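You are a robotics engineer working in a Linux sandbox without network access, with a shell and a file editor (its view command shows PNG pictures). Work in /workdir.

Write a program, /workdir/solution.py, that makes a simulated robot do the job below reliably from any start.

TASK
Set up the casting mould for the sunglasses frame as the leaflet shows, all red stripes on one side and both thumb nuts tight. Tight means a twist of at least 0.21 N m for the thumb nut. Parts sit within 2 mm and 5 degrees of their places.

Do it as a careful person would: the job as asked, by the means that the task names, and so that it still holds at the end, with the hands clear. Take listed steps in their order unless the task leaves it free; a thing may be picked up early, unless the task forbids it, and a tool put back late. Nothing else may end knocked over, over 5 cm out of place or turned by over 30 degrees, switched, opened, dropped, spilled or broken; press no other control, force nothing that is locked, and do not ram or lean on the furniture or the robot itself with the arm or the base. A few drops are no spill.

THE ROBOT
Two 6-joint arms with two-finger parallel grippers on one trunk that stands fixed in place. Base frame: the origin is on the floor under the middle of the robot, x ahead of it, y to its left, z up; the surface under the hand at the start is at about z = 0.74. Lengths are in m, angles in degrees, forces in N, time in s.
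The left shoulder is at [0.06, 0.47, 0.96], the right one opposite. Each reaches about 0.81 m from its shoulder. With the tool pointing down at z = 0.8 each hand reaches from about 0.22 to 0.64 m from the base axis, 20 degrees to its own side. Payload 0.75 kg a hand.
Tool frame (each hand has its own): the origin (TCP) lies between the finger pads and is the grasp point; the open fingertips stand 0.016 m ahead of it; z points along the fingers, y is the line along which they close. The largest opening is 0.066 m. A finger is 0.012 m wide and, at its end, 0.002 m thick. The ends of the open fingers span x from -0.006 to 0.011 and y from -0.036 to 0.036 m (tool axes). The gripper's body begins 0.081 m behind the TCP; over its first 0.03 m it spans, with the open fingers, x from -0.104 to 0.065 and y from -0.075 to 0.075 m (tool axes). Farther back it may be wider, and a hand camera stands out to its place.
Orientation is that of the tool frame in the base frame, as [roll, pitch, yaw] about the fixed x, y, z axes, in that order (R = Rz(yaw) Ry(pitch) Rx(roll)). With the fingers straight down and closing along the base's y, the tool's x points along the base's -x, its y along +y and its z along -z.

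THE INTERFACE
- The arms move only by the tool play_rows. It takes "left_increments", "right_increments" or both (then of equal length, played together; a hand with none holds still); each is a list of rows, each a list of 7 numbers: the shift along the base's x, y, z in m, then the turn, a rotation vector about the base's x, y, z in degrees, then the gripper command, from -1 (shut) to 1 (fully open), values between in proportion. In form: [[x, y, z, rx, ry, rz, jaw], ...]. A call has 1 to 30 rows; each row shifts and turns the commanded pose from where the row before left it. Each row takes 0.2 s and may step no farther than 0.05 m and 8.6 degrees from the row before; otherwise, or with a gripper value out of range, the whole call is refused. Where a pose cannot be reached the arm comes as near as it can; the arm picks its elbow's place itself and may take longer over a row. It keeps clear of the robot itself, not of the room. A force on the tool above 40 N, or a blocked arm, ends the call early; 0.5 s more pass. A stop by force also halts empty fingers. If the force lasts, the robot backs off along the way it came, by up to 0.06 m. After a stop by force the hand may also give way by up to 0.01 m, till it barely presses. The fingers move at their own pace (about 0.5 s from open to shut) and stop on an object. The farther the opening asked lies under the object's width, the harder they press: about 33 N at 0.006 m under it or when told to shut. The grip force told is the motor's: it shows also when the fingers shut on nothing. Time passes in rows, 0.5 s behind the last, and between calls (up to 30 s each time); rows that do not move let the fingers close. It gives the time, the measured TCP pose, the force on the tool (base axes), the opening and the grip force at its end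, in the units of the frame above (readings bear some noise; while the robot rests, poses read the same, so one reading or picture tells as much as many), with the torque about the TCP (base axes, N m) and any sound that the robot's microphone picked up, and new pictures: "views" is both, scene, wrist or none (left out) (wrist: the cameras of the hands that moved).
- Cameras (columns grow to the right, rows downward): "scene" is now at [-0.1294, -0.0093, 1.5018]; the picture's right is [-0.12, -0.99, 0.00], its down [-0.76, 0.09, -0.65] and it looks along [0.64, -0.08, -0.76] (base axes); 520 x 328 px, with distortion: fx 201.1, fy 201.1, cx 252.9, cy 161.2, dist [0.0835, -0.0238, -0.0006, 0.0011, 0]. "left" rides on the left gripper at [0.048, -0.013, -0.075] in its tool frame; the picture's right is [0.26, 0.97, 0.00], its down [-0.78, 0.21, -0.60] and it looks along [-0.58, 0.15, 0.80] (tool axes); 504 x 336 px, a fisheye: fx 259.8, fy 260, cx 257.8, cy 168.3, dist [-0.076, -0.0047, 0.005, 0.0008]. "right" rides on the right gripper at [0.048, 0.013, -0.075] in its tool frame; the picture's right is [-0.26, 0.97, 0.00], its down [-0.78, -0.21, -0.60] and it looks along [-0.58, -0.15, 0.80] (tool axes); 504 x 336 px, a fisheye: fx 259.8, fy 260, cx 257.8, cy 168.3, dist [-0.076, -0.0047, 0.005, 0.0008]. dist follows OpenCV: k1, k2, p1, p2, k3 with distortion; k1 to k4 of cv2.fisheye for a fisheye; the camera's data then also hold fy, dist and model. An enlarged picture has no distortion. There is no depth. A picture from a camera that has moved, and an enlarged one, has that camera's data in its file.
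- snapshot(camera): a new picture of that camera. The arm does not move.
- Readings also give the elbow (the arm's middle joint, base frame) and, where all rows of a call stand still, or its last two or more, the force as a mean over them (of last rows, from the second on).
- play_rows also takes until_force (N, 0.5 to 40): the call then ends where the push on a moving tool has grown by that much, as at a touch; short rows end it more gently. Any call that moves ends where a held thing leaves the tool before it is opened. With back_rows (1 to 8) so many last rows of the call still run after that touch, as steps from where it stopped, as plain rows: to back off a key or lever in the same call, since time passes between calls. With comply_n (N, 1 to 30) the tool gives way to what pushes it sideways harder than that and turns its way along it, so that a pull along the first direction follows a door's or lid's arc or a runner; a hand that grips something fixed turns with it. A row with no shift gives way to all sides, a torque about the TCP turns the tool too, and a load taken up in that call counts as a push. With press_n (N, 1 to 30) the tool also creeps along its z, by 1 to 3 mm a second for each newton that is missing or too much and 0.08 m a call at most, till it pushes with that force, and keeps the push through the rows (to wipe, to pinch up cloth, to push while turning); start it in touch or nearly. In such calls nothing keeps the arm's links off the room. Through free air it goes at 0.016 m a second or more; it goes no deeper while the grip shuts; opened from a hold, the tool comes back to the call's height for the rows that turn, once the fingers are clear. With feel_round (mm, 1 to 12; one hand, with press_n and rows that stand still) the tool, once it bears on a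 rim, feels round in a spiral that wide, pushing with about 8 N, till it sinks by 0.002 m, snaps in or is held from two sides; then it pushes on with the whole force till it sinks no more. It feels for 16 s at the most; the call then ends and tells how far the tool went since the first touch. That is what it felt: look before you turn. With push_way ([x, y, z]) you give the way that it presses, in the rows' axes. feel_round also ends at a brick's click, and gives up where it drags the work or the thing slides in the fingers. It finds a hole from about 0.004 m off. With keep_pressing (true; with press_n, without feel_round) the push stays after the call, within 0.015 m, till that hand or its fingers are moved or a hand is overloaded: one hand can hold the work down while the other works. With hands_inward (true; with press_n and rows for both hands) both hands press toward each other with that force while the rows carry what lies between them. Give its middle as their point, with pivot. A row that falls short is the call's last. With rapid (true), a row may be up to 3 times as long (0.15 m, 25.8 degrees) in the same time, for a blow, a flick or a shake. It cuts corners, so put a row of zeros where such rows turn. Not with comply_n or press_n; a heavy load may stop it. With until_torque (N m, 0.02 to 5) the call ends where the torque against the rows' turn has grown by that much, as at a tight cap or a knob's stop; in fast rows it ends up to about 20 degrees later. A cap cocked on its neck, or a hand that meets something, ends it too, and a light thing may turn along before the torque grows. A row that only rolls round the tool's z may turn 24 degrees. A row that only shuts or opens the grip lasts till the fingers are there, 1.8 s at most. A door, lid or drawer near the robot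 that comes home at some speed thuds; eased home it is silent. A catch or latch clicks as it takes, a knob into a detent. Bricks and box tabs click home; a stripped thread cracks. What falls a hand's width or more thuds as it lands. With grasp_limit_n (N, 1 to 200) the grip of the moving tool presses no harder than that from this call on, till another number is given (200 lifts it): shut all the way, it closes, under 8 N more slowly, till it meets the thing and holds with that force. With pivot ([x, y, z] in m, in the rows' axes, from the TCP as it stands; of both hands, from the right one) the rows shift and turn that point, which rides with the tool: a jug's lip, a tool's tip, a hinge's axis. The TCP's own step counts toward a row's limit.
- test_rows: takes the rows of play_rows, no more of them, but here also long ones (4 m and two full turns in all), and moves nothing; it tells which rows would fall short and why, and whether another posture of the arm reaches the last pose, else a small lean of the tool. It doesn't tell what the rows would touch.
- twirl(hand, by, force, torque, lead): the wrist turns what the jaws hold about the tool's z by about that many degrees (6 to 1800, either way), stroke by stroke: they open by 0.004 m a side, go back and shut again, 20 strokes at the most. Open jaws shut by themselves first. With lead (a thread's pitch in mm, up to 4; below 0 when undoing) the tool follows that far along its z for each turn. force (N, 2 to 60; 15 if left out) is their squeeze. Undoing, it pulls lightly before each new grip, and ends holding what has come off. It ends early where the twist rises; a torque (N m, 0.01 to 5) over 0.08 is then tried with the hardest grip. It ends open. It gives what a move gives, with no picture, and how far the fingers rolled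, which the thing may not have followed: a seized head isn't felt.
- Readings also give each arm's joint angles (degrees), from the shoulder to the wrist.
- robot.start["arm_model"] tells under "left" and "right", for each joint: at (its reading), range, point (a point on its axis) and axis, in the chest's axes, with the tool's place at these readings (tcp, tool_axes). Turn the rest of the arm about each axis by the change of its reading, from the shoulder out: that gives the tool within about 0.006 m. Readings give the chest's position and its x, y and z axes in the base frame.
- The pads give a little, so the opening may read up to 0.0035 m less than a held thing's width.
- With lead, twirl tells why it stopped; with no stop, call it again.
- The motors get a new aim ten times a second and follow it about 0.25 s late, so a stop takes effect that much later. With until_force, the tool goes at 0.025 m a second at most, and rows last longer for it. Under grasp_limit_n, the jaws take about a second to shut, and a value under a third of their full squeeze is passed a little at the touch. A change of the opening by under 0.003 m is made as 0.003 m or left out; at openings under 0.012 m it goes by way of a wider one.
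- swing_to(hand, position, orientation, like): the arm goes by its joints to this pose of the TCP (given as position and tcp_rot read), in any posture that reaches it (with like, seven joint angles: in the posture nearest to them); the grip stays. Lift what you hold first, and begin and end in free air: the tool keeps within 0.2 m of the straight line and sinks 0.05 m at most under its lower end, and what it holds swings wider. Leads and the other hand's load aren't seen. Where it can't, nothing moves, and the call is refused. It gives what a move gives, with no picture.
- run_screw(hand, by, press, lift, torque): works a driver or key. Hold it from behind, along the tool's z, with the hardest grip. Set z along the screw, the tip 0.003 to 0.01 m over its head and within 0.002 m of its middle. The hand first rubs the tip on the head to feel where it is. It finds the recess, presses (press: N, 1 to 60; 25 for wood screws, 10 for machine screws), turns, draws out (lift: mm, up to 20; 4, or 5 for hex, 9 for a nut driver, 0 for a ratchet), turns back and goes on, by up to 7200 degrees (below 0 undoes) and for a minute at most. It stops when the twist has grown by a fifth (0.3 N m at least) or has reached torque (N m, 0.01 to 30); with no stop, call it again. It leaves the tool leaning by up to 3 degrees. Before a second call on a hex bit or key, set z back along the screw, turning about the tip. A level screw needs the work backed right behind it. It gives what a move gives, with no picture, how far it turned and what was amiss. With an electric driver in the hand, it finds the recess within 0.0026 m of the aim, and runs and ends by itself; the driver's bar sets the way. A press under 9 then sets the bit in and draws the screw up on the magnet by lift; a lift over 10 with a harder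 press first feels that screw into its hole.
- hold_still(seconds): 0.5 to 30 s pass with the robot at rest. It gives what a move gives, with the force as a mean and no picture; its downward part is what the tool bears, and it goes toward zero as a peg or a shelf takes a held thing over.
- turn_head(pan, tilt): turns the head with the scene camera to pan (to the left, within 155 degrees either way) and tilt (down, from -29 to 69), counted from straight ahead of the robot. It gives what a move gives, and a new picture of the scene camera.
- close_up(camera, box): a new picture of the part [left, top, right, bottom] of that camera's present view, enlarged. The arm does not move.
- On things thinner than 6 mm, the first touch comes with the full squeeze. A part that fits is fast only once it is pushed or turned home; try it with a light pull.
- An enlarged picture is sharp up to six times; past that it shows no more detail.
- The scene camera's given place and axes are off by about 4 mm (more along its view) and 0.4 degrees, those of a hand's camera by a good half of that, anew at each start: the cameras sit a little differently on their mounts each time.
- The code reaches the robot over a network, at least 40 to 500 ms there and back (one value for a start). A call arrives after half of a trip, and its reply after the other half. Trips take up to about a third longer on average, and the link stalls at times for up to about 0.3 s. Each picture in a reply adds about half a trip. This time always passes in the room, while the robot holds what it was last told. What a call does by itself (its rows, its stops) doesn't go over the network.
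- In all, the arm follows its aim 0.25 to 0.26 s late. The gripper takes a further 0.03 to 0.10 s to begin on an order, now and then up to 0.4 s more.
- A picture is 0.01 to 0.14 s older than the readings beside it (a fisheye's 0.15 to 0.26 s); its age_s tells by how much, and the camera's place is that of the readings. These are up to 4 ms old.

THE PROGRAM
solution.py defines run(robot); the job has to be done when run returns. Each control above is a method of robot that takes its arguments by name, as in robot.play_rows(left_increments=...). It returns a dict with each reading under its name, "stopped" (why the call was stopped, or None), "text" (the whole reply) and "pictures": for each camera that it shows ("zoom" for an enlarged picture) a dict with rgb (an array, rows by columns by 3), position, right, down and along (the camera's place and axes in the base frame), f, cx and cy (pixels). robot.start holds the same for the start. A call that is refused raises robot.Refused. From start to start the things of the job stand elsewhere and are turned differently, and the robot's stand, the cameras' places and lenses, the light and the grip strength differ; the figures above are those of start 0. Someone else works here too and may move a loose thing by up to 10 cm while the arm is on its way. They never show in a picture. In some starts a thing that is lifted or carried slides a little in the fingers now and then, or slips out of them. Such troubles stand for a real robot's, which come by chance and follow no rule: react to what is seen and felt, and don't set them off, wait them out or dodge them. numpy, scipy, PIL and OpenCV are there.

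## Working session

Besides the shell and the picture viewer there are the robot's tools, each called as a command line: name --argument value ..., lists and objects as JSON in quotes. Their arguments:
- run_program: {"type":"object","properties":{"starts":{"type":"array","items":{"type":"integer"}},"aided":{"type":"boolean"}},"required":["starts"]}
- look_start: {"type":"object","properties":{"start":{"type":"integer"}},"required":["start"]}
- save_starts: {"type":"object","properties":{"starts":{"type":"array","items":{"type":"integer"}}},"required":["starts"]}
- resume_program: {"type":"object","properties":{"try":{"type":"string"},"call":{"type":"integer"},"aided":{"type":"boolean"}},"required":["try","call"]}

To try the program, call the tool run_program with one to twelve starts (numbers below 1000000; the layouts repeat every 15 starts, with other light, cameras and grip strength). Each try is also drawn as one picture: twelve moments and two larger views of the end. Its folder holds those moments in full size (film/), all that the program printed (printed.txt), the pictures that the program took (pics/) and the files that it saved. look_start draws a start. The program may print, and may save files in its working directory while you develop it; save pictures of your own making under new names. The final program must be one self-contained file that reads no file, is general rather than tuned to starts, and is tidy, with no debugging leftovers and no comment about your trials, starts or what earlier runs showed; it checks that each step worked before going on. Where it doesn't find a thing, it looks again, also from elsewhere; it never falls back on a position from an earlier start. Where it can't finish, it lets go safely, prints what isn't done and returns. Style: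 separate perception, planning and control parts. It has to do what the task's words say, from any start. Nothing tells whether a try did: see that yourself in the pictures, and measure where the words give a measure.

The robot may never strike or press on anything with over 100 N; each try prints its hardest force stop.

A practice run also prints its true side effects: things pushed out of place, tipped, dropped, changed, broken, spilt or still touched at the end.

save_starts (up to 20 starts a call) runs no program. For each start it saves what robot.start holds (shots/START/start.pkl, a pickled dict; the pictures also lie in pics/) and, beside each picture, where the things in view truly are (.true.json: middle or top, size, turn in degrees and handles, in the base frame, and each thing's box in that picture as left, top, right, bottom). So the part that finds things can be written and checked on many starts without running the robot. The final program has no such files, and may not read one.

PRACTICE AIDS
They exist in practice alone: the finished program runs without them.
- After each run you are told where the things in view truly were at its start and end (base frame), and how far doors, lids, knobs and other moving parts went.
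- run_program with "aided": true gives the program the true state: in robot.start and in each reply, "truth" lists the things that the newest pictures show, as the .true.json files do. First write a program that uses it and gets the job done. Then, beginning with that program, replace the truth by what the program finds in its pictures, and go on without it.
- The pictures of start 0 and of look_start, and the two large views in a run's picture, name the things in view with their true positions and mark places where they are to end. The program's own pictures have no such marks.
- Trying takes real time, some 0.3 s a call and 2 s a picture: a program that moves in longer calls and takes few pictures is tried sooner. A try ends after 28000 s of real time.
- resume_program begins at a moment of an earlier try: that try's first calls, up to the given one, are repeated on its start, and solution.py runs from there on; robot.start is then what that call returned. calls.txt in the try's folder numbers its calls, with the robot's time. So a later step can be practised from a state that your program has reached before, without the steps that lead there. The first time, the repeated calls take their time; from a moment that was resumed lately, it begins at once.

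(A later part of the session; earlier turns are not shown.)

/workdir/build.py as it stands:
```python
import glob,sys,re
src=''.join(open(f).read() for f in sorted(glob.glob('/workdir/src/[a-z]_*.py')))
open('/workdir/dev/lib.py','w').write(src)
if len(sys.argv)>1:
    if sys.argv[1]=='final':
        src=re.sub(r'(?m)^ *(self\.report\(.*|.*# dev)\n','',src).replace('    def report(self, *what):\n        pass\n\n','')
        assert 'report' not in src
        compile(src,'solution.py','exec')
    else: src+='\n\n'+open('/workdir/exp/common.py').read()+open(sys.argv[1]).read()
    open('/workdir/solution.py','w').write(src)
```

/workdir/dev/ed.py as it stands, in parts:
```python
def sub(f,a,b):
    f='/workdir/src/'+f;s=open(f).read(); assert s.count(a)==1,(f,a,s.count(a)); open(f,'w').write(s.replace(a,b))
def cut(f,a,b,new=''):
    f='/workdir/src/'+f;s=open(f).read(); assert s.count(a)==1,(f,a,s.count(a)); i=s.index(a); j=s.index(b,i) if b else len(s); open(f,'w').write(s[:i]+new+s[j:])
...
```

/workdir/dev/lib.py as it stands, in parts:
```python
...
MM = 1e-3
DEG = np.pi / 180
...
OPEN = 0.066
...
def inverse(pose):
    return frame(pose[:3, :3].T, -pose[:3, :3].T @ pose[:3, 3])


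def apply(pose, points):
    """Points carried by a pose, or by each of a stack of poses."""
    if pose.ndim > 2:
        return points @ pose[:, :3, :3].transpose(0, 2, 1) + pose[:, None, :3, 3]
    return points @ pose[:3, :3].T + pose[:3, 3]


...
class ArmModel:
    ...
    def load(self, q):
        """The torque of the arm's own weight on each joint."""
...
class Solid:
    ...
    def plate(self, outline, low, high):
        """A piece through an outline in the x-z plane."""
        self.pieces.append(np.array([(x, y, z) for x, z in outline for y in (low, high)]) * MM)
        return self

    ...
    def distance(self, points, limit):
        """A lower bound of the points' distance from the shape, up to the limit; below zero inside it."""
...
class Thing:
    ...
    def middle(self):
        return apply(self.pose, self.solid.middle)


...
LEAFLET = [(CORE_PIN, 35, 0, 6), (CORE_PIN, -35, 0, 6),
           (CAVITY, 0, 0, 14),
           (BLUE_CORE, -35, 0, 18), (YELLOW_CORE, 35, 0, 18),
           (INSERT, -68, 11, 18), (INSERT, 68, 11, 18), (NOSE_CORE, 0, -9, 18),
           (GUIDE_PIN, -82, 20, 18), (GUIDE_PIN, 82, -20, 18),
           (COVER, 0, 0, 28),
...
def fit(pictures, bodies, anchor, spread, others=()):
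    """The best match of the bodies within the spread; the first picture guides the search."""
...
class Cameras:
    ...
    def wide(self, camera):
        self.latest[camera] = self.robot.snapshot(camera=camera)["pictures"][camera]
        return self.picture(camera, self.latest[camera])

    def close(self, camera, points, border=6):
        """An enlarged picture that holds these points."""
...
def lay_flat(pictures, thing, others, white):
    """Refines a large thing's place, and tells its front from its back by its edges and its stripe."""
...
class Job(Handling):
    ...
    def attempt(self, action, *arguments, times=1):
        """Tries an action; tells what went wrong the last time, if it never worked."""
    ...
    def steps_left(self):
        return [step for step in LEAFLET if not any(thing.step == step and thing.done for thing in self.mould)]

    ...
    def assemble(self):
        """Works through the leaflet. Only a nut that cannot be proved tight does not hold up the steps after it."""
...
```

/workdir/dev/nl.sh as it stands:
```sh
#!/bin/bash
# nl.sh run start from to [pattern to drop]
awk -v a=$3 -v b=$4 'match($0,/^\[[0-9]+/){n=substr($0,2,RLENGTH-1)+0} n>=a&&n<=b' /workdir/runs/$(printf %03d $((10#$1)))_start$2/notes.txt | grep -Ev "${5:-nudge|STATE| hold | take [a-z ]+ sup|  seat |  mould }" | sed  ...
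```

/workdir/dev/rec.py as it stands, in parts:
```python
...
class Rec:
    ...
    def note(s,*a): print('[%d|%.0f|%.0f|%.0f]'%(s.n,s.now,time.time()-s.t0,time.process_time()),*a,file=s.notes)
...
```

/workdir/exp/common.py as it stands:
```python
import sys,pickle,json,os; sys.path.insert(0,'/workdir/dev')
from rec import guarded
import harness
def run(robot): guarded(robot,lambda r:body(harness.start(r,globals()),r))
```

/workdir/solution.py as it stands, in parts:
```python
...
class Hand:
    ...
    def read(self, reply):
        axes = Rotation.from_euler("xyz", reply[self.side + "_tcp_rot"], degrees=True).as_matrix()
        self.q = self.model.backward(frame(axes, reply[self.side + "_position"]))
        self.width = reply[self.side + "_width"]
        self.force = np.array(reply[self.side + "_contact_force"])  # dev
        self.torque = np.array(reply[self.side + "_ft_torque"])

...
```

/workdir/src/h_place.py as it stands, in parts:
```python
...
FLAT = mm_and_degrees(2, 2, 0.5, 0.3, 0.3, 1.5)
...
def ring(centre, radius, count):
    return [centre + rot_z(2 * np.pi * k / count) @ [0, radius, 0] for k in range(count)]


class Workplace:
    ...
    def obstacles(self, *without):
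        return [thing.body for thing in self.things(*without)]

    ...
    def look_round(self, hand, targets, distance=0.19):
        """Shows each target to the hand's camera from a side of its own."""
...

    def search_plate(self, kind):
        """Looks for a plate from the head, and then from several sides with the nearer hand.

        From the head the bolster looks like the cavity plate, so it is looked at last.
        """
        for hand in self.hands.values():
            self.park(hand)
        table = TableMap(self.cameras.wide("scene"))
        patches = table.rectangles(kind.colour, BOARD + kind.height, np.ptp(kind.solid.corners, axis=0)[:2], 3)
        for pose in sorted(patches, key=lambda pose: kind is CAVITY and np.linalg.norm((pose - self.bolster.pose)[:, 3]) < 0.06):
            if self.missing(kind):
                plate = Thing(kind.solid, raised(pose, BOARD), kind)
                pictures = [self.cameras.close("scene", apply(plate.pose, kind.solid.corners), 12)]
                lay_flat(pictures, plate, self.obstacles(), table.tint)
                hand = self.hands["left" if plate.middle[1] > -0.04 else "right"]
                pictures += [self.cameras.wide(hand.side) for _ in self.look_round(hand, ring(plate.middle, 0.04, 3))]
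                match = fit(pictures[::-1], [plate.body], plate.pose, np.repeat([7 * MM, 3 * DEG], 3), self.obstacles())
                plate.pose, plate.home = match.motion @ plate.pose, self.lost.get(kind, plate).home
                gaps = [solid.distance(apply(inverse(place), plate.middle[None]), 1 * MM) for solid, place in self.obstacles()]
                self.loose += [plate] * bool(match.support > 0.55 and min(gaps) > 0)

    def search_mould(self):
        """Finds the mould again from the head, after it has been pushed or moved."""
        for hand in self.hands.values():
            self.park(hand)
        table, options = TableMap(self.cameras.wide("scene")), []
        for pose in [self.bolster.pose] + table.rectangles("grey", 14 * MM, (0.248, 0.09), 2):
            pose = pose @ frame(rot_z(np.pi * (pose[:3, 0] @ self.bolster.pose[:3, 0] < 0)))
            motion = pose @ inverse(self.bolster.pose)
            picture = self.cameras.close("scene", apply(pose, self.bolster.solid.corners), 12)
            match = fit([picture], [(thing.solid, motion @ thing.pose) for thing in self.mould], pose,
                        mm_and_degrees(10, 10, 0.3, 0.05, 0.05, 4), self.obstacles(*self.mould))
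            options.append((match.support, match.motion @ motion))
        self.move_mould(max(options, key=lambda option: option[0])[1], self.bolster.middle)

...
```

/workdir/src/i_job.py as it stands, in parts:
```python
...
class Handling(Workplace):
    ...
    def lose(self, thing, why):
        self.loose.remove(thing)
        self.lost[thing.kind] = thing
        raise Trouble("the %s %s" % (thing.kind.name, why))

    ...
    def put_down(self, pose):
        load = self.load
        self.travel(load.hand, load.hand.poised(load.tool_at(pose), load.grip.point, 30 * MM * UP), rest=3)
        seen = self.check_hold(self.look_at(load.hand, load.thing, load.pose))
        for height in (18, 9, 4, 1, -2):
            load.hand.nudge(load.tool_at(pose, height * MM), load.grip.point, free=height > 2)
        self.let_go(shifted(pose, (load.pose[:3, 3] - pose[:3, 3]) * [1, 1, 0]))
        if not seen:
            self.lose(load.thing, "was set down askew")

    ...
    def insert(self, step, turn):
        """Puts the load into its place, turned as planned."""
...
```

```bash
cd /workdir && cat > /tmp/e2.py <<'EOF'
import sys;sys.path.insert(0,'/workdir/dev')
from ed import *
sub('h_place.py','''    def search_plate(self, kind):
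        """Looks for a plate from the head, and then from several sides with the nearer hand.

        From the head the bolster looks like the cavity plate, so it is looked at last.
        """
''','''    def sight_plate(self, plate, spread, *pictures):
        """Looks at a plate from several sides with the nearer hand; tells whether it lies about there."""
        hand = self.hands["left" if plate.middle[1] > -0.04 else "right"]
        hand.jaw = OPEN
        views = [self.cameras.wide(hand.side) for _ in self.look_round(hand, ring(plate.middle, 0.04, 3))]
        match = fit([*views[::-1], *pictures], [plate.body], plate.pose, spread, self.obstacles(plate))
        plate.pose = match.motion @ plate.pose
        return match.support > 0.6

    def search_plate(self, kind):
        """Looks for a plate from the head. From there the bolster looks like the cavity plate, so it is looked at last."""
''')
cut('h_place.py','''                pictures = [self.cameras.close("scene", apply(plate.pose, kind.solid.corners), 12)]
''','''    def search_mould(self):''','''                plate.home = self.lost.get(kind, plate).home
                picture = self.cameras.close("scene", apply(plate.pose, kind.solid.corners), 12)
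                lay_flat([picture], plate, self.obstacles(), table.tint)
                seen = self.sight_plate(plate, np.repeat([7 * MM, 3 * DEG], 3), picture)
                gaps = [solid.distance(apply(inverse(place), plate.middle[None]), 1 * MM) for solid, place in self.obstacles()]
                self.loose += [plate] * bool(seen and min(gaps) > 0)

''')
sub('i_job.py','''        if not seen:
            self.lose(load.thing, "was set down askew")''','''        if not (self.sight_plate(load.thing, FLAT * [4, 3, 1, 1, 1, 2]) if load.thing.kind.large else seen):
            self.lose(load.thing, "was set down askew")''')
EOF
cat dev/ed.py | head -30; python3 /tmp/e2.py && python3 build.py && sed -n '/def sight_plate/,/def search_mould/p' src/h_place.py
```

```text
def sub(f,a,b):
    f='/workdir/src/'+f;s=open(f).read(); assert s.count(a)==1,(f,a,s.count(a)); open(f,'w').write(s.replace(a,b))
def cut(f,a,b,new=''):
    f='/workdir/src/'+f;s=open(f).read(); assert s.count(a)==1,(f,a,s.count(a)); i=s.index(a); j=s.index(b,i) if b else len(s); open(f,'w').write(s[:i]+new+s[j:])
def calls(run,start):
    import pickle
    f=open('/workdir/runs/%03d_start%d/log.pk'%(run,start),'rb');L=[]
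    try:
        while 1:L.append(pickle.load(f))
    except EOFError:return L
    def sight_plate(self, plate, spread, *pictures):
        """Looks at a plate from several sides with the nearer hand; tells whether it lies about there."""
        hand = self.hands["left" if plate.middle[1] > -0.04 else "right"]
        hand.jaw = OPEN
        views = [self.cameras.wide(hand.side) for _ in self.look_round(hand, ring(plate.middle, 0.04, 3))]
        match = fit([*views[::-1], *pictures], [plate.body], plate.pose, spread, self.obstacles(plate))
        plate.pose = match.motion @ plate.pose
        return match.support > 0.6

    def search_plate(self, kind):
        """Looks for a plate from the head. From there the bolster looks like the cavity plate, so it is looked at last."""
        for hand in self.hands.values():
            self.park(hand)
        table = TableMap(self.cameras.wide("scene"))
        patches = table.rectangles(kind.colour, BOARD + kind.height, np.ptp(kind.solid.corners, axis=0)[:2], 3)
        for pose in sorted(patches, key=lambda pose: kind is CAVITY and np.linalg.norm((pose - self.bolster.pose)[:, 3]) < 0.06):
            if self.missing(kind):
                plate = Thing(kind.solid, raised(pose, BOARD), kind)
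                plate.home = self.lost.get(kind, plate).home
                picture = self.cameras.close("scene", apply(plate.pose, kind.solid.corners), 12)
                lay_flat([picture], plate, self.obstacles(), table.tint)
                seen = self.sight_plate(plate, np.repeat([7 * MM, 3 * DEG], 3), picture)
                gaps = [solid.distance(apply(inverse(place), plate.middle[None]), 1 * MM) for solid, place in self.obstacles()]
                self.loose += [plate] * bool(seen and min(gaps) > 0)

    def search_mould(self):
```

```bash
cd /workdir && cat > exp/b.py <<'EOF'
def body(J,r):
    J.lost=getattr(J,'lost',{})
    G=globals();G['LEAFLET'][:]=G['LEAFLET'][:12]
    try: J.assemble()
    except Trouble as t: r.note('FAILED',t)
    J.attempt(J.clear_hands,times=3)
    r.note('DONE' if not J.steps_left() else 'NOT DONE %s'%[LEAFLET.index(s) for s in J.steps_left()])
EOF
echo /workdir/runs/041_start221/state_0673.pk > exp/from.txt; python3 build.py exp/b.py; sed -n 670,676p runs/041_start221/calls.txt | cut -c1-120
```

```text
670 1421.0 s play_rows
671 1422.3 s play_rows
672 1422.5 s snapshot
673 1422.8 s close_up
674 1428.7 s play_rows
675 1428.9 s snapshot
676 1429.2 s close_up
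```

resume_program --try "041_start221" --call 673

```text
start 221: the program ran to its end; ended at 1566 s after 72 calls; force stops 0; side effects: none; picture: runs/042_start221/film.png
truly, at the start (base frame, m): cavity plate middle [0.482, 0.224, 0.766], turned -106.0 degrees; cover plate middle [0.575, 0.197, 0.765], turned -106.0 degrees; clamp bar middle [0.651, 0.174, 0.763], turned -106.0 degrees; blue lens core middle [0.496, -0.403, 0.763], turned 49.0 degrees; yellow lens core middle [0.457, -0.301, 0.763], turned -90.0 degrees; nose core middle [0.467, -0.521, 0.75], turned -5.0 degrees; hinge insert middle [0.417, -0.262, 0.751], turned 81.0 degrees; core pin middle [0.416, -0.303, 0.754], turned 45.0 degrees; vent riser middle [0.48, -0.226, 0.746], turned 3.0 degrees; guide pin middle [0.421, -0.386, 0.751], turned -88.0 degrees; core pin middle [0.416, -0.426, 0.754], turned -120.0 degrees; thick washer middle [0.571, -0.339, 0.761], turned -90.0 degrees; vent riser middle [0.637, -0.453, 0.767], turned -90.0 degrees; pouring funnel middle [0.683, -0.384, 0.762], turned 135.0 degrees; thumb nut middle [0.632, -0.328, 0.759], turned -61.0 degrees; thumb nut middle [0.649, -0.258, 0.759], turned 165.0 degrees
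truly, at the end (base frame, m): cavity plate middle [0.418, -0.094, 0.761], turned -92.0 degrees; cover plate middle [0.417, -0.094, 0.774], turned -92.0 degrees; clamp bar middle [0.418, -0.093, 0.784], turned -92.0 degrees; blue lens core middle [0.419, -0.06, 0.769], turned -92.0 degrees; yellow lens core middle [0.416, -0.128, 0.769], turned -91.0 degrees; nose core middle [0.408, -0.094, 0.769], turned 89.0 degrees; hinge insert middle [0.427, -0.162, 0.769], turned 89.0 degrees; guide pin middle [0.44, -0.013, 0.769], turned 170.0 degrees; thick washer middle [0.571, -0.283, 0.761], turned -90.0 degrees; vent riser middle [0.398, -0.566, 0.746], turned 130.0 degrees; hinge insert middle [0.431, -0.026, 0.769], turned 89.0 degrees; guide pin middle [0.396, -0.176, 0.769], turned -151.0 degrees; thick washer middle [0.571, -0.339, 0.761], turned -90.0 degrees; vent riser middle [0.637, -0.453, 0.767], turned -90.0 degrees; pouring funnel middle [0.683, -0.384, 0.762], turned 135.0 degrees; thumb nut middle [0.632, -0.328, 0.759], turned -61.0 degrees
```

```bash
cd /workdir && W=170 dev/nl.sh 042 221 673 760 'nudge' | head -60
```

```text
673 RESUMED /workdir/runs/041_start221/state_0673.pk
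673 step 11 clamp bar
673 STATE 673
673 plan clamp bar left cost 4.33 w18 final False lean 21>21 q [-25. 45. 79. -12. 35. -90.] end [570. 199. 760.]
676 fit pinch mm [-2.68 -4.19 -0.15] deg [-0.26 -1.2 0.83] sup 0.75 n 1639
685 pinch [-0.33 -0.33 -1.15] [-0.16 0.33 0.17]
689 fit check_hold mm [1.36 -0.05 -0.65] deg [-5.53 -1.29 -0.65] sup 0.74 n 1161
689 fit check_hold mm [1.85 0.12 -0.77] deg [-7.62 -1.3 -1.04] sup 0.74 n 1158
689 fit check_hold mm [0.78 0.16 -1.18] deg [5.33 -0.67 1.09] sup 0.78 n 1439
689 carry 11 clamp bar
689 replan clamp bar left cost 1.93 w18 final False lean 17>17 q [-27. 34. 101. -16. 29. -87.] end [476. 226. 760.]
692 fit check_hold mm [0.25 0.07 -0.1] deg [0.13 0.05 0.04] sup 0.77 n 1425
692 fit check_hold mm [0.43 0.06 -0.15] deg [0.16 0.03 0.05] sup 0.77 n 1432
707 fit sight_plate mm [-0.93 0.42 0.23] deg [0.98 0.26 0.3] sup 0.75 n 1545
707 step 11 clamp bar
707 STATE 707
707 plan clamp bar left cost 1.12 w18 final True lean 35>35 q [-51. 58. 54. -32. 43. -122.] end [415. -92. 780.]
710 fit pinch mm [-0.99 -0.91 -0.2] deg [0.13 0.49 -0.] sup 0.77 n 1927
718 pinch [0.45 0.35 -1.1] [0.05 0.06 0.2]
722 fit check_hold mm [-0.31 0.42 -0.9] deg [-2.79 0.27 -1.86] sup 0.77 n 1538
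722 fit check_hold mm [-0.09 0.4 -1.19] deg [-3.08 0.48 -2.09] sup 0.77 n 1536
722 fit check_hold mm [-0.34 0.44 -0.97] deg [-2.92 0.33 -2.2] sup 0.77 n 1532
722 carry 11 clamp bar
722 replan clamp bar left cost 0.78 w18 final True lean 35>35 q [-52. 57. 56. -30. 39. -122.] end [415. -92. 780.]
726 fit check_hold mm [-0.23 0.11 0.36] deg [-0.53 0.17 -0.29] sup 0.74 n 1257
726 fit check_hold mm [0.91 -0.18 -0.22] deg [0.48 0.53 0.35] sup 0.75 n 1244
726 fit sight_mould mm [-0.22 -0.53 -0.82] deg [0.13 -0.54 0.15] sup 0.67 n 3002
732 near [-0.16 -0.36 2.6] [-0.06 -0.06 -0.07]
733 sink [0.11 -0.34 29.81] [0.05 0.02 -0.13]
734 bear 0.7 3 [-0.77 1.98 21.62] [0.88 0.46 -0.07]
735 sink [-0.71 1.42 13.61] [1.08 0.45 0.13]
736 sink [-0.23 0.35 7.42] [0.76 0.64 -0.1]
737 sink [0.06 0.89 3.47] [0.67 0.98 0.07]
738 home [0.04 0.2 3.41] [0.87 0.72 0.15]
744 fit sight_mould mm [-0.2 0.43 0.09] deg [0.12 -0.88 -0.14] sup 0.78 n 5532
744 fit measure mm [0.16 0.27 -0.28] deg [-0.39 0.78 -0.16] sup 0.75 n 1525
744 seat clamp bar side 0.7 high -1.8..1.3 lean 0.9 sup 0.75 n 1525 2
745 DONE
745 end RSS 166
```

```bash
cd /workdir && python3 build.py final && cp solution.py dev/final_043.py && wc solution.py && awk 'length>130{print FILENAME": "FNR}' solution.py; python3 - <<'EOF'
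import ast,re,collections
s=open('/workdir/solution.py').read();t=ast.parse(s)
names=collections.Counter(re.findall(r'[A-Za-z_]\w*',s))
for n in ast.walk(t):
    if isinstance(n,(ast.FunctionDef,ast.ClassDef)) and names[n.name]<2 and not n.name.startswith('__'): print('unused',n.name)
    if isinstance(n,ast.Name) and isinstance(n.ctx,ast.Store) and names[n.id]<2: print('unused var',n.id,n.lineno)
    if isinstance(n,ast.Attribute) and isinstance(n.ctx,ast.Store) and names[n.attr]<2: print('unused attr',n.attr,n.lineno)
EOF
grep -n -i -E "open\(|pickle|trial|run [0-9]|start [0-9]|debug|truth|TODO" solution.py; sed -n 1,60p solution.py
```

```text
  2326  14872 123436 solution.py
"""Sets up the casting mould for the sunglasses frame, in the order of its leaflet.

The file has five parts: geometry and models, perception, planning, control and the job.
Poses are 4 x 4 matrices in the base frame, in metres. Shapes are drawn in millimetres.
"""
import functools
import itertools

import cv2
import numpy as np
from scipy import ndimage
from scipy.sparse.csgraph import dijkstra
from scipy.spatial import ConvexHull
from scipy.spatial.transform import Rotation

MM = 1e-3
DEG = np.pi / 180
TABLE = 0.74
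UP = np.array([0.0, 0.0, 1.0])
SIDES = ("right", "left")
SHOULDER, ELBOW = 1, 2
OPEN = 0.066


class Trouble(Exception):
    """A step did not work as planned."""


# ======================================================================================
# Geometry and models
# ======================================================================================

def unit(v):
    return v / (np.linalg.norm(v, axis=-1, keepdims=True) + 1e-12)


def rot_x(a):
    c, s = np.cos(a), np.sin(a)
    return np.array([[1, 0, 0], [0, c, -s], [0, s, c]])


def rot_y(a):
    c, s = np.cos(a), np.sin(a)
    return np.array([[c, 0, s], [0, 1, 0], [-s, 0, c]])


def rot_z(a):
    c, s = np.cos(a), np.sin(a)
    return np.array([[c, -s, 0], [s, c, 0], [0, 0, 1]])


def rotation(vector):
    return cv2.Rodrigues(np.asarray(vector, float))[0]


def rotation_vector(matrix):
    return Rotation.from_matrix(matrix).as_rotvec()


def frame(axes=None, place=(0, 0, 0)):
```

run_program --starts '[251,252,243,240,245,247]'

```text
start 251: the program ran to its end; ended at 2990 s after 1526 calls; force stops 0; side effects: none; picture: runs/043_start251/film.png
truly, at the start (base frame, m): cavity plate middle [0.482, 0.224, 0.766], turned -106.0 degrees; cover plate middle [0.575, 0.197, 0.765], turned -106.0 degrees; clamp bar middle [0.651, 0.174, 0.763], turned -106.0 degrees; blue lens core middle [0.496, -0.403, 0.763], turned 49.0 degrees; yellow lens core middle [0.457, -0.301, 0.763], turned -90.0 degrees; nose core middle [0.467, -0.521, 0.75], turned -5.0 degrees; hinge insert middle [0.417, -0.262, 0.751], turned 81.0 degrees; core pin middle [0.416, -0.303, 0.754], turned 45.0 degrees; thick washer middle [0.571, -0.283, 0.761], turned -90.0 degrees; vent riser middle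 [0.48, -0.226, 0.746], turned 3.0 degrees; hinge insert middle [0.593, -0.509, 0.751], turned 12.0 degrees; guide pin middle [0.421, -0.386, 0.751], turned -88.0 degrees; core pin middle [0.416, -0.426, 0.754], turned -120.0 degrees; thick washer middle [0.571, -0.339, 0.761], turned -90.0 degrees; vent riser middle [0.637, -0.453, 0.767], turned -90.0 degrees; pouring funnel middle [0.683, -0.384, 0.762], turned 135.0 degrees
truly, at the end (base frame, m): cavity plate middle [0.416, -0.089, 0.761], turned -91.0 degrees; cover plate middle [0.416, -0.088, 0.774], turned -91.0 degrees; clamp bar middle [0.416, -0.088, 0.784], turned -91.0 degrees; blue lens core middle [0.416, -0.055, 0.769], turned -91.0 degrees; yellow lens core middle [0.415, -0.123, 0.769], turned -92.0 degrees; nose core middle [0.407, -0.089, 0.769], turned 89.0 degrees; guide pin middle [0.437, -0.007, 0.769], turned 170.0 degrees; thick washer middle [0.418, 0.008, 0.79], turned -160.0 degrees; vent riser middle [0.397, -0.156, 0.795], turned -98.0 degrees; hinge insert middle [0.428, -0.021, 0.769], turned 89.0 degrees; vent riser middle [0.4, -0.02, 0.795], turned -45.0 degrees; pouring funnel middle [0.434, -0.089, 0.795], turned -123.0 degrees; thumb nut middle [0.418, 0.009, 0.8], turned -123.0 degrees; thumb nut middle [0.414, -0.185, 0.8], turned 17.0 degrees; right mould parts board middle [0.549, -0.375, 0.751], turned -90.0 degrees
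Setback: the hinge insert does not go into its place.

start 252: the program ran to its end; ended at 1767 s after 880 calls; force stops 0; side effects: none; picture: runs/043_start252/film.png
truly, at the start (base frame, m): cavity plate middle [0.504, 0.232, 0.766], turned -101.0 degrees; cover plate middle [0.599, 0.212, 0.765], turned -101.0 degrees; clamp bar middle [0.678, 0.197, 0.763], turned -101.0 degrees; blue lens core middle [0.457, -0.449, 0.763], turned -90.0 degrees; yellow lens core middle [0.462, -0.315, 0.763], turned -176.0 degrees; nose core middle [0.501, -0.228, 0.75], turned 140.0 degrees; guide pin middle [0.414, -0.487, 0.751], turned 29.0 degrees; thick washer middle [0.571, -0.283, 0.761], turned -90.0 degrees; vent riser middle [0.637, -0.297, 0.767], turned -90.0 degrees; vent riser middle [0.681, -0.499, 0.762], turned 101.0 degrees; pouring funnel middle [0.557, -0.524, 0.752], turned -6.0 degrees; thumb nut middle [0.633, -0.456, 0.759], turned -110.0 degrees; thumb nut middle [0.413, -0.389, 0.75], turned 91.0 degrees; bolster plate middle [0.579, -0.095, 0.775], turned -90.0 degrees; right mould parts board middle [0.549, -0.375, 0.751], turned -90.0 degrees; left mould parts board middle [0.588, 0.215, 0.749], turned -101.0 degrees
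truly, at the end (base frame, m): cavity plate middle [0.424, -0.093, 0.761], turned -92.0 degrees; cover plate middle [0.599, 0.212, 0.765], turned -101.0 degrees; clamp bar middle [0.678, 0.197, 0.763], turned -101.0 degrees; blue lens core middle [0.424, -0.059, 0.769], turned -92.0 degrees; yellow lens core middle [0.423, -0.127, 0.769], turned -91.0 degrees; nose core middle [0.367, -0.152, 0.75], turned 169.0 degrees; hinge insert middle [0.433, -0.161, 0.769], turned -91.0 degrees; core pin middle [0.423, -0.127, 0.76], turned -129.0 degrees; thick washer middle [0.571, -0.283, 0.761], turned -90.0 degrees; vent riser middle [0.637, -0.297, 0.767], turned -90.0 degrees; hinge insert middle [0.437, -0.025, 0.769], turned -91.0 degrees; core pin middle [0.425, -0.057, 0.76], turned 32.0 degrees; thick washer middle [0.571, -0.339, 0.761], turned -90.0 degrees; vent riser middle [0.681, -0.499, 0.762], turned 101.0 degrees; pouring funnel middle [0.557, -0.524, 0.752], turned -6.0 degrees; thumb nut middle [0.633, -0.456, 0.759], turned -110.0 degrees
Setback: the nose core is not where it was.
Setback: the nose core lies where no hand can take it.
Setback: the nose core lies where no hand can take it.
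Setback: the nose core lies where no hand can take it.
Setback: the nose core lies where no hand can take it.
Setback: the nose core lies where no hand can take it.
Setback: the nose core lies where no hand can take it.
Setback: the nose core lies where no hand can take it.
Setback: the nose core lies where no hand can take it.
Setback: the nose core lies where no hand can take it.
Setback: the nose core lies where no hand can take it.
Setback: the nose core lies where no hand can take it.
Setback: the nose core lies where no hand can take it.
Setback: the nose core lies where no hand can take it.
Setback: the nose core lies where no hand can take it.
Setback: the nose core lies where no hand can take it.
Setback: the nose core lies where no hand can take it.
Setback: the nose core lies where no hand can take it.
Setback: the nose core lies where no hand can take it.
Setback: the nose core lies where no hand can take it.
Setback: the nose core lies where no hand can take it.
Setback: the nose core lies where no hand can take it.
Setback: the nose core lies where no hand can take it.
Setback: the nose core lies where no hand can take it.
Setback: the nose core lies where no hand can take it.
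Setback: the nose core lies where no hand can take it.
Stopped: the nose core does not get to its place.
Not done: the nose core at (0, -9) mm on the bolster plate.
Not done: the guide pin at (-82, 20) mm on the bolster plate.
Not done: the guide pin at (82, -20) mm on the bolster plate.
Not done: the cover plate at (0, 0) mm on the bolster plate.
Not done: the clamp bar at (0, 0) mm on the bolster plate.
Not done: the washer at (-97, 0) mm on the bolster plate.
Not done: the washer at (97, 0) mm on the bolster plate.
Not done: the thumb nut at (-97, 0) mm on the bolster plate.
Not done: the thumb nut at (97, 0) mm on the bolster plate.
Not done: the funnel at (0, 18) mm on the bolster plate.
Not done: the riser at (-68, -17) mm on the bolster plate.
Not done: the riser at (68, -17) mm on the bolster plate.

start 243: the program ran to its end; ended at 3084 s after 1509 calls; force stops 0; side effects: none; picture: runs/043_start243/film.png
truly, at the start (base frame, m): cavity plate middle [0.506, 0.233, 0.766], turned -91.0 degrees; cover plate middle [0.603, 0.232, 0.765], turned -91.0 degrees; clamp bar middle [0.683, 0.231, 0.763], turned -91.0 degrees; blue lens core middle [0.474, -0.376, 0.763], turned 35.0 degrees; yellow lens core middle [0.462, -0.251, 0.763], turned -90.0 degrees; nose core middle [0.498, -0.409, 0.763], turned -137.0 degrees; hinge insert middle [0.493, -0.19, 0.751], turned -125.0 degrees; core pin middle [0.502, -0.458, 0.754], turned -30.0 degrees; hinge insert middle [0.519, -0.264, 0.756], turned -90.0 degrees; vent riser middle [0.553, -0.457, 0.762], turned -153.0 degrees; pouring funnel middle [0.642, -0.325, 0.767], turned -90.0 degrees; thumb nut middle [0.554, -0.35, 0.759], turned 36.0 degrees; thumb nut middle [0.599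, -0.436, 0.759], turned -11.0 degrees; right mould parts board middle [0.554, -0.325, 0.751], turned -90.0 degrees; bolster plate middle [0.629, -0.045, 0.775], turned -90.0 degrees; left mould parts board middle [0.591, 0.232, 0.749], turned -91.0 degrees
truly, at the end (base frame, m): cavity plate middle [0.449, -0.043, 0.761], turned -95.0 degrees; cover plate middle [0.449, -0.043, 0.774], turned -95.0 degrees; clamp bar middle [0.449, -0.043, 0.784], turned -95.0 degrees; blue lens core middle [0.452, -0.009, 0.769], turned -94.0 degrees; yellow lens core middle [0.446, -0.077, 0.769], turned -95.0 degrees; nose core middle [0.44, -0.042, 0.769], turned -95.0 degrees; guide pin middle [0.423, -0.123, 0.769], turned 28.0 degrees; thick washer middle [0.457, 0.054, 0.79], turned -124.0 degrees; vent riser middle [0.427, -0.11, 0.795], turned -116.0 degrees; hinge insert middle [0.466, 0.024, 0.769], turned 85.0 degrees; guide pin middle [0.476, 0.037, 0.769], turned 89.0 degrees; thick washer middle [0.441, -0.139, 0.79], turned 118.0 degrees; vent riser middle [0.438, 0.026, 0.795], turned 10.0 degrees; pouring funnel middle [0.467, -0.045, 0.795], turned -130.0 degrees; thumb nut middle [0.441, -0.139, 0.8], turned -63.0 degrees; thumb nut middle [0.457, 0.054, 0.8], turned -55.0 degrees
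Setback: the core pin does not go into its place.
Setback: the cavity plate does not go into its place.
Setback: the guide pin does not go into its place.
Setback: the guide pin does not go into its place.
Setback: the cover plate does not go into its place.
Setback: the riser does not go into its place.

start 240: the program ran to its end; ended at 3836 s after 1624 calls; force stops 0; side effects: none; picture: runs/043_start240/film.png
truly, at the start (base frame, m): cavity plate middle [0.435, 0.284, 0.766], turned -105.0 degrees; cover plate middle [0.529, 0.258, 0.765], turned -105.0 degrees; clamp bar middle [0.606, 0.237, 0.763], turned -105.0 degrees; blue lens core middle [0.607, -0.424, 0.763], turned 152.0 degrees; yellow lens core middle [0.407, -0.251, 0.763], turned -90.0 degrees; nose core middle [0.569, -0.207, 0.763], turned 34.0 degrees; hinge insert middle [0.464, -0.223, 0.756], turned -90.0 degrees; vent riser middle [0.632, -0.25, 0.762], turned -142.0 degrees; hinge insert middle [0.367, -0.288, 0.751], turned -149.0 degrees; guide pin middle [0.366, -0.247, 0.751], turned -177.0 degrees; thick washer middle [0.521, -0.289, 0.761], turned -90.0 degrees; vent riser middle [0.45, -0.459, 0.762], turned -7.0 degrees; pouring funnel middle [0.587, -0.325, 0.767], turned -90.0 degrees; thumb nut middle [0.547, -0.384, 0.759], turned 96.0 degrees; thumb nut middle [0.45, -0.344, 0.759], turned -130.0 degrees; right mould parts board middle [0.499, -0.325, 0.751], turned -90.0 degrees
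truly, at the end (base frame, m): cavity plate middle [0.387, -0.043, 0.761], turned -96.0 degrees; cover plate middle [0.387, -0.043, 0.774], turned -96.0 degrees; clamp bar middle [0.386, -0.043, 0.784], turned -96.0 degrees; blue lens core middle [0.391, -0.009, 0.769], turned -96.0 degrees; yellow lens core middle [0.384, -0.077, 0.769], turned -97.0 degrees; nose core middle [0.378, -0.042, 0.769], turned -96.0 degrees; thick washer middle [0.377, -0.139, 0.79], turned 70.0 degrees; vent riser middle [0.363, -0.108, 0.795], turned 26.0 degrees; hinge insert middle [0.405, 0.023, 0.769], turned 84.0 degrees; thick washer middle [0.397, 0.054, 0.79], turned 103.0 degrees; vent riser middle [0.377, 0.027, 0.795], turned -58.0 degrees; pouring funnel middle [0.405, -0.045, 0.795], turned -144.0 degrees; thumb nut middle [0.377, -0.139, 0.8], turned -91.0 degrees; thumb nut middle [0.397, 0.054, 0.8], turned 108.0 degrees; right mould parts board middle [0.498, -0.325, 0.751], turned -90.0 degrees; left mould parts board middle [0.517, 0.261, 0.749], turned -105.0 degrees
Setback: the core pin does not go into its place.
Setback: the nose core does not go into its place.
Setback: the nose core does not go into its place.
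Setback: the nose core does not go into its place.
Setback: the guide pin does not go into its place.
Setback: the guide pin does not go into its place.
Setback: the guide pin does not go into its place.
Setback: the guide pin does not go into its place.
Setback: the washer does not go into its place.
Setback: the thumb nut does not go into its place.
Setback: the thumb nut does not go into its place.
Setback: the riser does not go into its place.
Setback: the riser does not go into its place.
Setback: the riser does not go into its place.

start 245: the program ran to its end; ended at 3591 s after 1501 calls; force stops 0; side effects: none; picture: runs/043_start245/film.png
truly, at the start (base frame, m): cavity plate middle [0.424, 0.258, 0.766], turned -100.0 degrees; cover plate middle [0.519, 0.242, 0.765], turned -100.0 degrees; clamp bar middle [0.598, 0.228, 0.763], turned -100.0 degrees; blue lens core middle [0.364, -0.425, 0.76], turned 65.0 degrees; yellow lens core middle [0.405, -0.236, 0.763], turned 31.0 degrees; nose core middle [0.499, -0.481, 0.747], turned 152.0 degrees; hinge insert middle [0.365, -0.325, 0.751], turned -17.0 degrees; thick washer middle [0.521, -0.233, 0.761], turned -90.0 degrees; vent riser middle [0.554, -0.19, 0.762], turned -87.0 degrees; hinge insert middle [0.486, -0.191, 0.751], turned -115.0 degrees; thick washer middle [0.521, -0.289, 0.761], turned -90.0 degrees; vent riser middle [0.587, -0.403, 0.767], turned -90.0 degrees; pouring funnel middle [0.633, -0.313, 0.762], turned -157.0 degrees; thumb nut middle [0.634, -0.388, 0.752], turned -115.0 degrees; thumb nut middle [0.517, -0.375, 0.759], turned 10.0 degrees; bolster plate middle [0.529, -0.045, 0.775], turned -90.0 degrees
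truly, at the end (base frame, m): cavity plate middle [0.387, -0.05, 0.761], turned -101.0 degrees; cover plate middle [0.387, -0.05, 0.774], turned -102.0 degrees; clamp bar middle [0.387, -0.05, 0.784], turned -101.0 degrees; blue lens core middle [0.394, -0.016, 0.769], turned -101.0 degrees; yellow lens core middle [0.38, -0.084, 0.769], turned -101.0 degrees; nose core middle [0.378, -0.048, 0.769], turned 79.0 degrees; thick washer middle [0.368, -0.145, 0.79], turned -16.0 degrees; vent riser middle [0.356, -0.114, 0.795], turned -46.0 degrees; hinge insert middle [0.411, 0.015, 0.769], turned 78.0 degrees; thick washer middle [0.406, 0.045, 0.79], turned 97.0 degrees; vent riser middle [0.384, 0.02, 0.795], turned 37.0 degrees; pouring funnel middle [0.404, -0.054, 0.795], turned 161.0 degrees; thumb nut middle [0.368, -0.145, 0.8], turned 139.0 degrees; thumb nut middle [0.406, 0.045, 0.8], turned -152.0 degrees; right mould parts board middle [0.499, -0.325, 0.751], turned -90.0 degrees; left mould parts board middle [0.507, 0.244, 0.749], turned -100.0 degrees
Setback: the riser is not where it was.

start 247: the program ran to its end; ended at 3190 s after 1437 calls; force stops 0; side effects: none; picture: runs/043_start247/film.png
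truly, at the start (base frame, m): cavity plate middle [0.446, 0.26, 0.766], turned -81.0 degrees; cover plate middle [0.542, 0.274, 0.765], turned -81.0 degrees; clamp bar middle [0.621, 0.286, 0.763], turned -81.0 degrees; blue lens core middle [0.5, -0.463, 0.758], turned 180.0 degrees; yellow lens core middle [0.41, -0.311, 0.763], turned 82.0 degrees; nose core middle [0.649, -0.252, 0.747], turned -77.0 degrees; hinge insert middle [0.366, -0.446, 0.751], turned 76.0 degrees; guide pin middle [0.367, -0.285, 0.751], turned -19.0 degrees; core pin middle [0.464, -0.387, 0.759], turned -90.0 degrees; thick washer middle [0.521, -0.233, 0.761], turned -90.0 degrees; vent riser middle [0.647, -0.402, 0.746], turned -84.0 degrees; hinge insert middle [0.464, -0.264, 0.756], turned -90.0 degrees; guide pin middle [0.464, -0.346, 0.756], turned -90.0 degrees; core pin middle [0.497, -0.193, 0.754], turned -99.0 degrees; thick washer middle [0.521, -0.289, 0.761], turned -90.0 degrees; vent riser middle [0.587, -0.403, 0.767], turned -90.0 degrees
truly, at the end (base frame, m): cavity plate middle [0.382, -0.046, 0.761], turned -99.0 degrees; cover plate middle [0.382, -0.045, 0.774], turned -99.0 degrees; clamp bar middle [0.382, -0.045, 0.784], turned -98.0 degrees; blue lens core middle [0.387, -0.012, 0.769], turned -99.0 degrees; yellow lens core middle [0.377, -0.08, 0.769], turned -98.0 degrees; nose core middle [0.373, -0.045, 0.769], turned 81.0 degrees; thick washer middle [0.368, -0.142, 0.79], turned 74.0 degrees; vent riser middle [0.355, -0.11, 0.795], turned 156.0 degrees; hinge insert middle [0.403, 0.02, 0.769], turned 81.0 degrees; thick washer middle [0.396, 0.05, 0.79], turned 96.0 degrees; vent riser middle [0.376, 0.025, 0.795], turned -37.0 degrees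; pouring funnel middle [0.4, -0.048, 0.795], turned -48.0 degrees; thumb nut middle [0.396, 0.05, 0.8], turned -82.0 degrees; thumb nut middle [0.368, -0.142, 0.8], turned 171.0 degrees; right mould parts board middle [0.498, -0.327, 0.751], turned -89.0 degrees; left mould parts board middle [0.53, 0.272, 0.749], turned -81.0 degrees
Setback: the thumb nut does not go into its place.
```

```bash
cd /workdir; ls runs/043_start252 | head; ls runs/043_start252/pics | wc -l; ls runs/043_start252/film; sed -n '1,2000p' runs/043_start252/calls.txt | awk '{print $4}' | uniq -c | tail -130 | awk '{printf "%s%s ", substr($2,1,2), $1}'
```

```text
calls.txt
film
film.png
pics
printed.txt
solution.py
622
00_0s.png
01_47s.png
02_95s.png
03_199s.png
04_279s.png
05_430s.png
06_599s.png
07_866s.png
08_1015s.png
09_1252s.png
10_1462s.png
11_1767s.png
cl1 pl1 cl1 pl3 cl1 pl1 cl1 pl1 cl1 pl1 cl1 pl1 cl1 pl1 cl1 pl1 cl1 pl3 cl1 pl1 cl1 pl1 cl1 pl1 cl1 pl1 cl1 pl2 cl1 pl2 cl1 pl4 cl1 pl1 cl1 pl1 cl1 pl1 cl1 pl1 cl1 pl1 cl1 pl1 cl1 pl3 cl1 pl1 cl1 pl1 cl1 pl1 cl1 pl1 cl1 pl1 cl1 pl1 cl1 pl3 cl1 pl1 cl1 pl1 cl1 pl1 cl1 pl1 cl1 pl1 cl1 pl1 cl1 pl3 cl1 pl1 cl1 pl1 cl1 pl1 cl1 pl1 cl1 pl1 cl1 pl1 cl1 pl3 cl1 pl1 cl1 pl2 cl1 pl2 cl1 pl1 cl1 pl1 cl1 pl1 cl1 pl3 cl1 pl1 cl1 pl1 cl1 pl1 cl1 pl1 cl1 pl1 cl1 pl1 cl1 pl3 cl1 pl1 cl1 pl1 cl1 pl1 cl1 pl1 cl1 pl1 cl1 pl1 cl1 pl3 
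```

View /workdir/runs/043_start252/film.png

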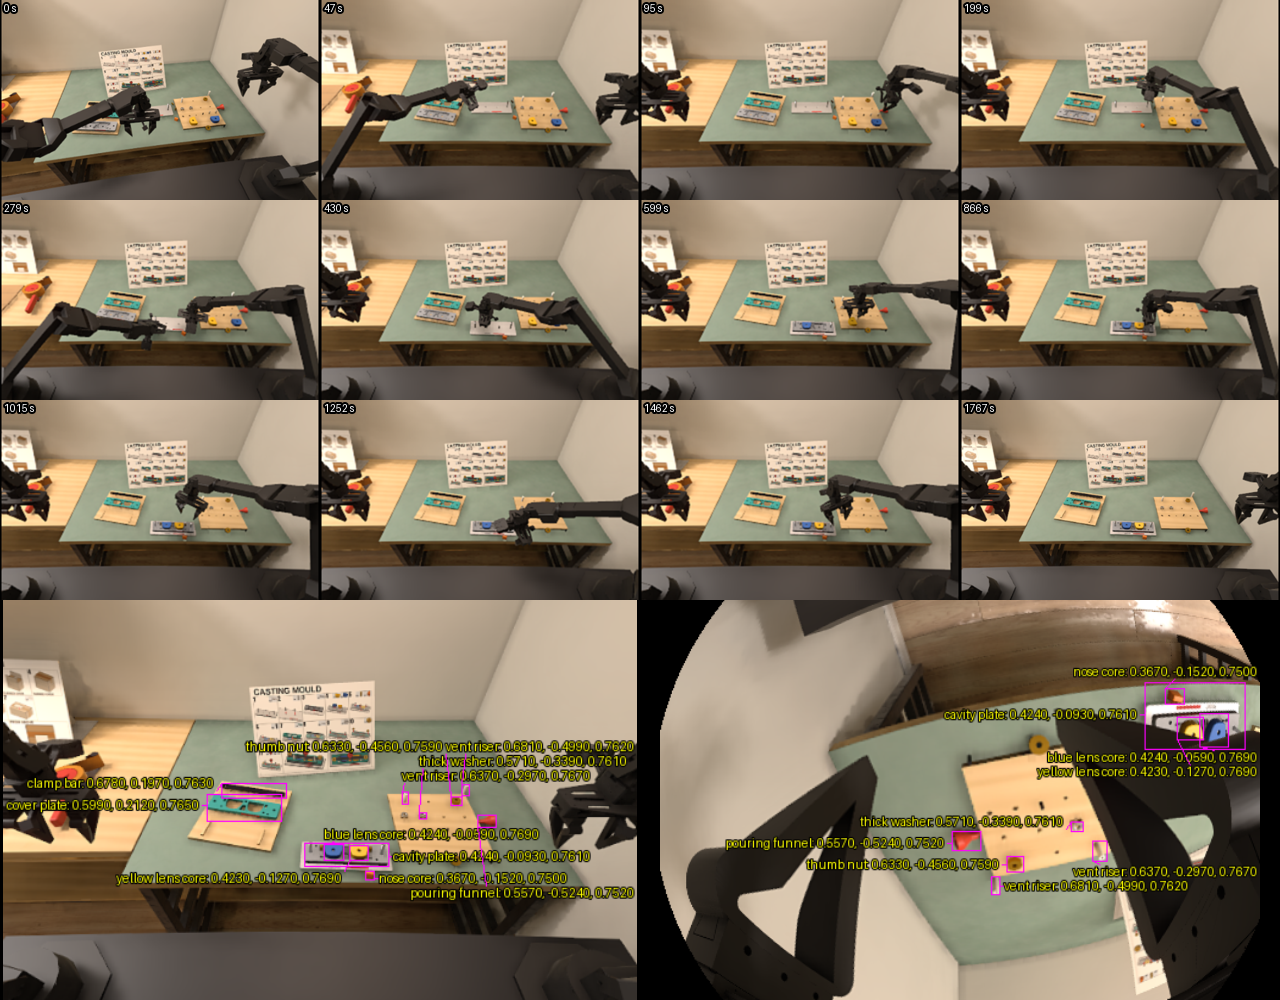

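```bash
cd /workdir && awk '{printf "%s:%s:%s ", $1,int($2),substr($4,1,2)}' runs/043_start252/calls.txt | cut -d' ' -f80-175; ls runs/043_start252/pics | grep png | sed -n '50,85p' | tr '\n' ' '; grep -h "is not where it was" runs/0[34]*/notes.txt | cut -c1-90 | head -40
```

```text
80:140:cl 81:143:pl 82:149:cl 83:149:cl 84:149:cl 85:149:cl 86:183:pl 87:183:sn 88:183:cl 89:185:pl 90:185:pl 91:199:pl 92:201:pl 93:201:sn 94:204:pl 95:206:pl 96:208:pl 97:209:pl 98:211:pl 99:212:pl 100:213:pl 101:214:pl 102:221:pl 103:223:pl 104:223:sn 105:226:pl 106:229:pl 107:231:pl 108:233:pl 109:234:pl 110:235:pl 111:237:pl 112:239:pl 113:241:pl 114:242:pl 115:244:pl 116:246:pl 117:247:pl 118:249:pl 119:251:pl 120:253:pl 121:255:pl 122:257:pl 123:258:pl 124:260:pl 125:262:pl 126:264:pl 127:265:pl 128:267:pl 129:269:pl 130:271:pl 131:273:pl 132:275:pl 133:277:pl 134:279:pl 135:280:pl 136:282:pl 137:284:pl 138:286:pl 139:287:pl 140:288:pl 141:289:pl 142:291:pl 143:294:pl 144:296:pl 145:300:pl 146:300:sn 147:303:pl 148:309:pl 149:312:pl 150:318:pl 151:322:pl 152:322:sn 153:322:cl 154:324:pl 155:326:pl 156:328:pl 157:330:pl 158:331:pl 159:333:pl 160:337:pl 161:337:sn 162:337:cl 163:341:pl 164:345:pl 165:345:sn 166:345:cl 167:347:pl 168:349:pl 169:350:pl 170:351:pl 171:353:pl 172:357:pl 173:359:pl 174:360:pl 175:362:pl
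093_right.png 094_zoom.png 096_right.png 097_zoom.png 100_zoom.png 101_zoom.png 102_zoom.png 103_zoom.png 106_right.png 107_zoom.png 113_right.png 126_left.png 173_right.png 180_right.png 181_zoom.png 190_right.png 191_zoom.png 194_right.png 195_zoom.png 209_right.png 210_zoom.png 212_right.png 213_zoom.png 224_right.png 225_zoom.png 228_right.png 229_zoom.png 252_right.png 253_zoom.png 255_right.png 256_zoom.png 259_right.png 260_zoom.png 265_left.png 266_zoom.png 269_left.png [444|967|1197|124]   TROUBLE  the hinge insert is not where it was
[1244|2248|3515|212]   TROUBLE  the mould is not where it was
[1240|2656|3730|208]   TROUBLE  the mould is not where it was
[1511|3033|5113|234]   TROUBLE  the mould is not where it was
[1093|2365|3506|190]   TROUBLE  the mould is not where it was
[1196|2511|4078|200]   TROUBLE  the mould is not where it was
[1207|2530|4096|204]   TROUBLE  the mould is not where it was
[1219|2550|4115|209]   TROUBLE  the mould is not where it was
[1231|2572|4133|214]   TROUBLE  the mould is not where it was
[1243|2592|4153|220]   TROUBLE  the mould is not where it was
[1255|2613|4172|225]   TROUBLE  the mould is not where it was
[1267|2634|4192|230]   TROUBLE  the mould is not where it was
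[1967|3911|7487|302]   TROUBLE  the mould is not where it was
[1320|2629|4471|207]   TROUBLE  the mould is not where it was
[1331|2648|4487|212]   TROUBLE  the mould is not where it was
[1371|2727|4630|221]   TROUBLE  the mould is not where it was
[1948|3789|7440|285]   TROUBLE  the riser is not where it was
[1998|3434|7138|253]   TROUBLE  the mould is not where it was
[2030|3496|7202|265]   TROUBLE  the mould is not where it was
[2040|3515|7217|270]   TROUBLE  the mould is not where it was
[2075|3586|7282|281]   TROUBLE  the funnel is not where it was
[2132|3692|7447|290]   TROUBLE  the riser is not where it was
[2190|3822|7590|300]   TROUBLE  the riser is not where it was
[2253|3942|7682|308]   TROUBLE  the mould is not where it was
[2267|3973|7726|313]   TROUBLE  the mould is not where it was
[2302|4049|8146|322]   TROUBLE  the mould is not where it was
[1034|2392|3434|198]   TROUBLE  the mould is not where it was
[1299|2836|4990|221]   TROUBLE  the mould is not where it was
[1340|2912|5295|228]   TROUBLE  the mould is not where it was
[1682|3714|7196|273]   TROUBLE  the mould is not where it was
[318|637|1091|88]   TROUBLE  the yellow lens core is not where it was
[1030|2454|3321|186]   TROUBLE  the thumb nut is not where it was
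[897|1729|1654|187]   TROUBLE  the guide pin is not where it was
[334|781|841|104]   TROUBLE  the yellow lens core is not where it was
[562|1300|1267|134]   TROUBLE  the hinge insert is not where it was
[771|1532|1830|166]   TROUBLE  the thumb nut is not where it was
[801|1452|1583|179]   TROUBLE  the clamp bar is not where it was
[408|910|975|115]   TROUBLE  the nose core is not where it was
[401|776|794|111]   TROUBLE  the mould is not where it was
[362|818|812|96]   TROUBLE  the yellow lens core is not where it was
```

```bash
cd /workdir/runs/043_start252/pics && ls | grep png | sed -n '28,62p' | tr '\n' ' '; python3 - <<'EOF'
import cv2,numpy as np
fs=['094_zoom','097_zoom','100_zoom','101_zoom','102_zoom','103_zoom','106_right','107_zoom','113_right','126_left','173_right','093_right']
ims=[]
for f in fs:
    i=cv2.imread(f+'.png');i=cv2.resize(i,(400,300));cv2.putText(i,f,(5,20),0,.6,(255,0,255),2);ims.append(i)
cv2.imwrite('/workdir/v/a.png',np.vstack([np.hstack(ims[k:k+4]) for k in (0,4,8)]))
EOF
```

```text
051_right.png 052_zoom.png 054_right.png 055_zoom.png 058_right.png 059_zoom.png 061_right.png 062_zoom.png 066_right.png 067_zoom.png 070_right.png 071_zoom.png 073_right.png 074_zoom.png 078_right.png 079_zoom.png 081_right.png 082_zoom.png 085_right.png 086_zoom.png 088_right.png 089_zoom.png 093_right.png 094_zoom.png 096_right.png 097_zoom.png 100_zoom.png 101_zoom.png 102_zoom.png 103_zoom.png 106_right.png 107_zoom.png 113_right.png 126_left.png 173_right.png 
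```

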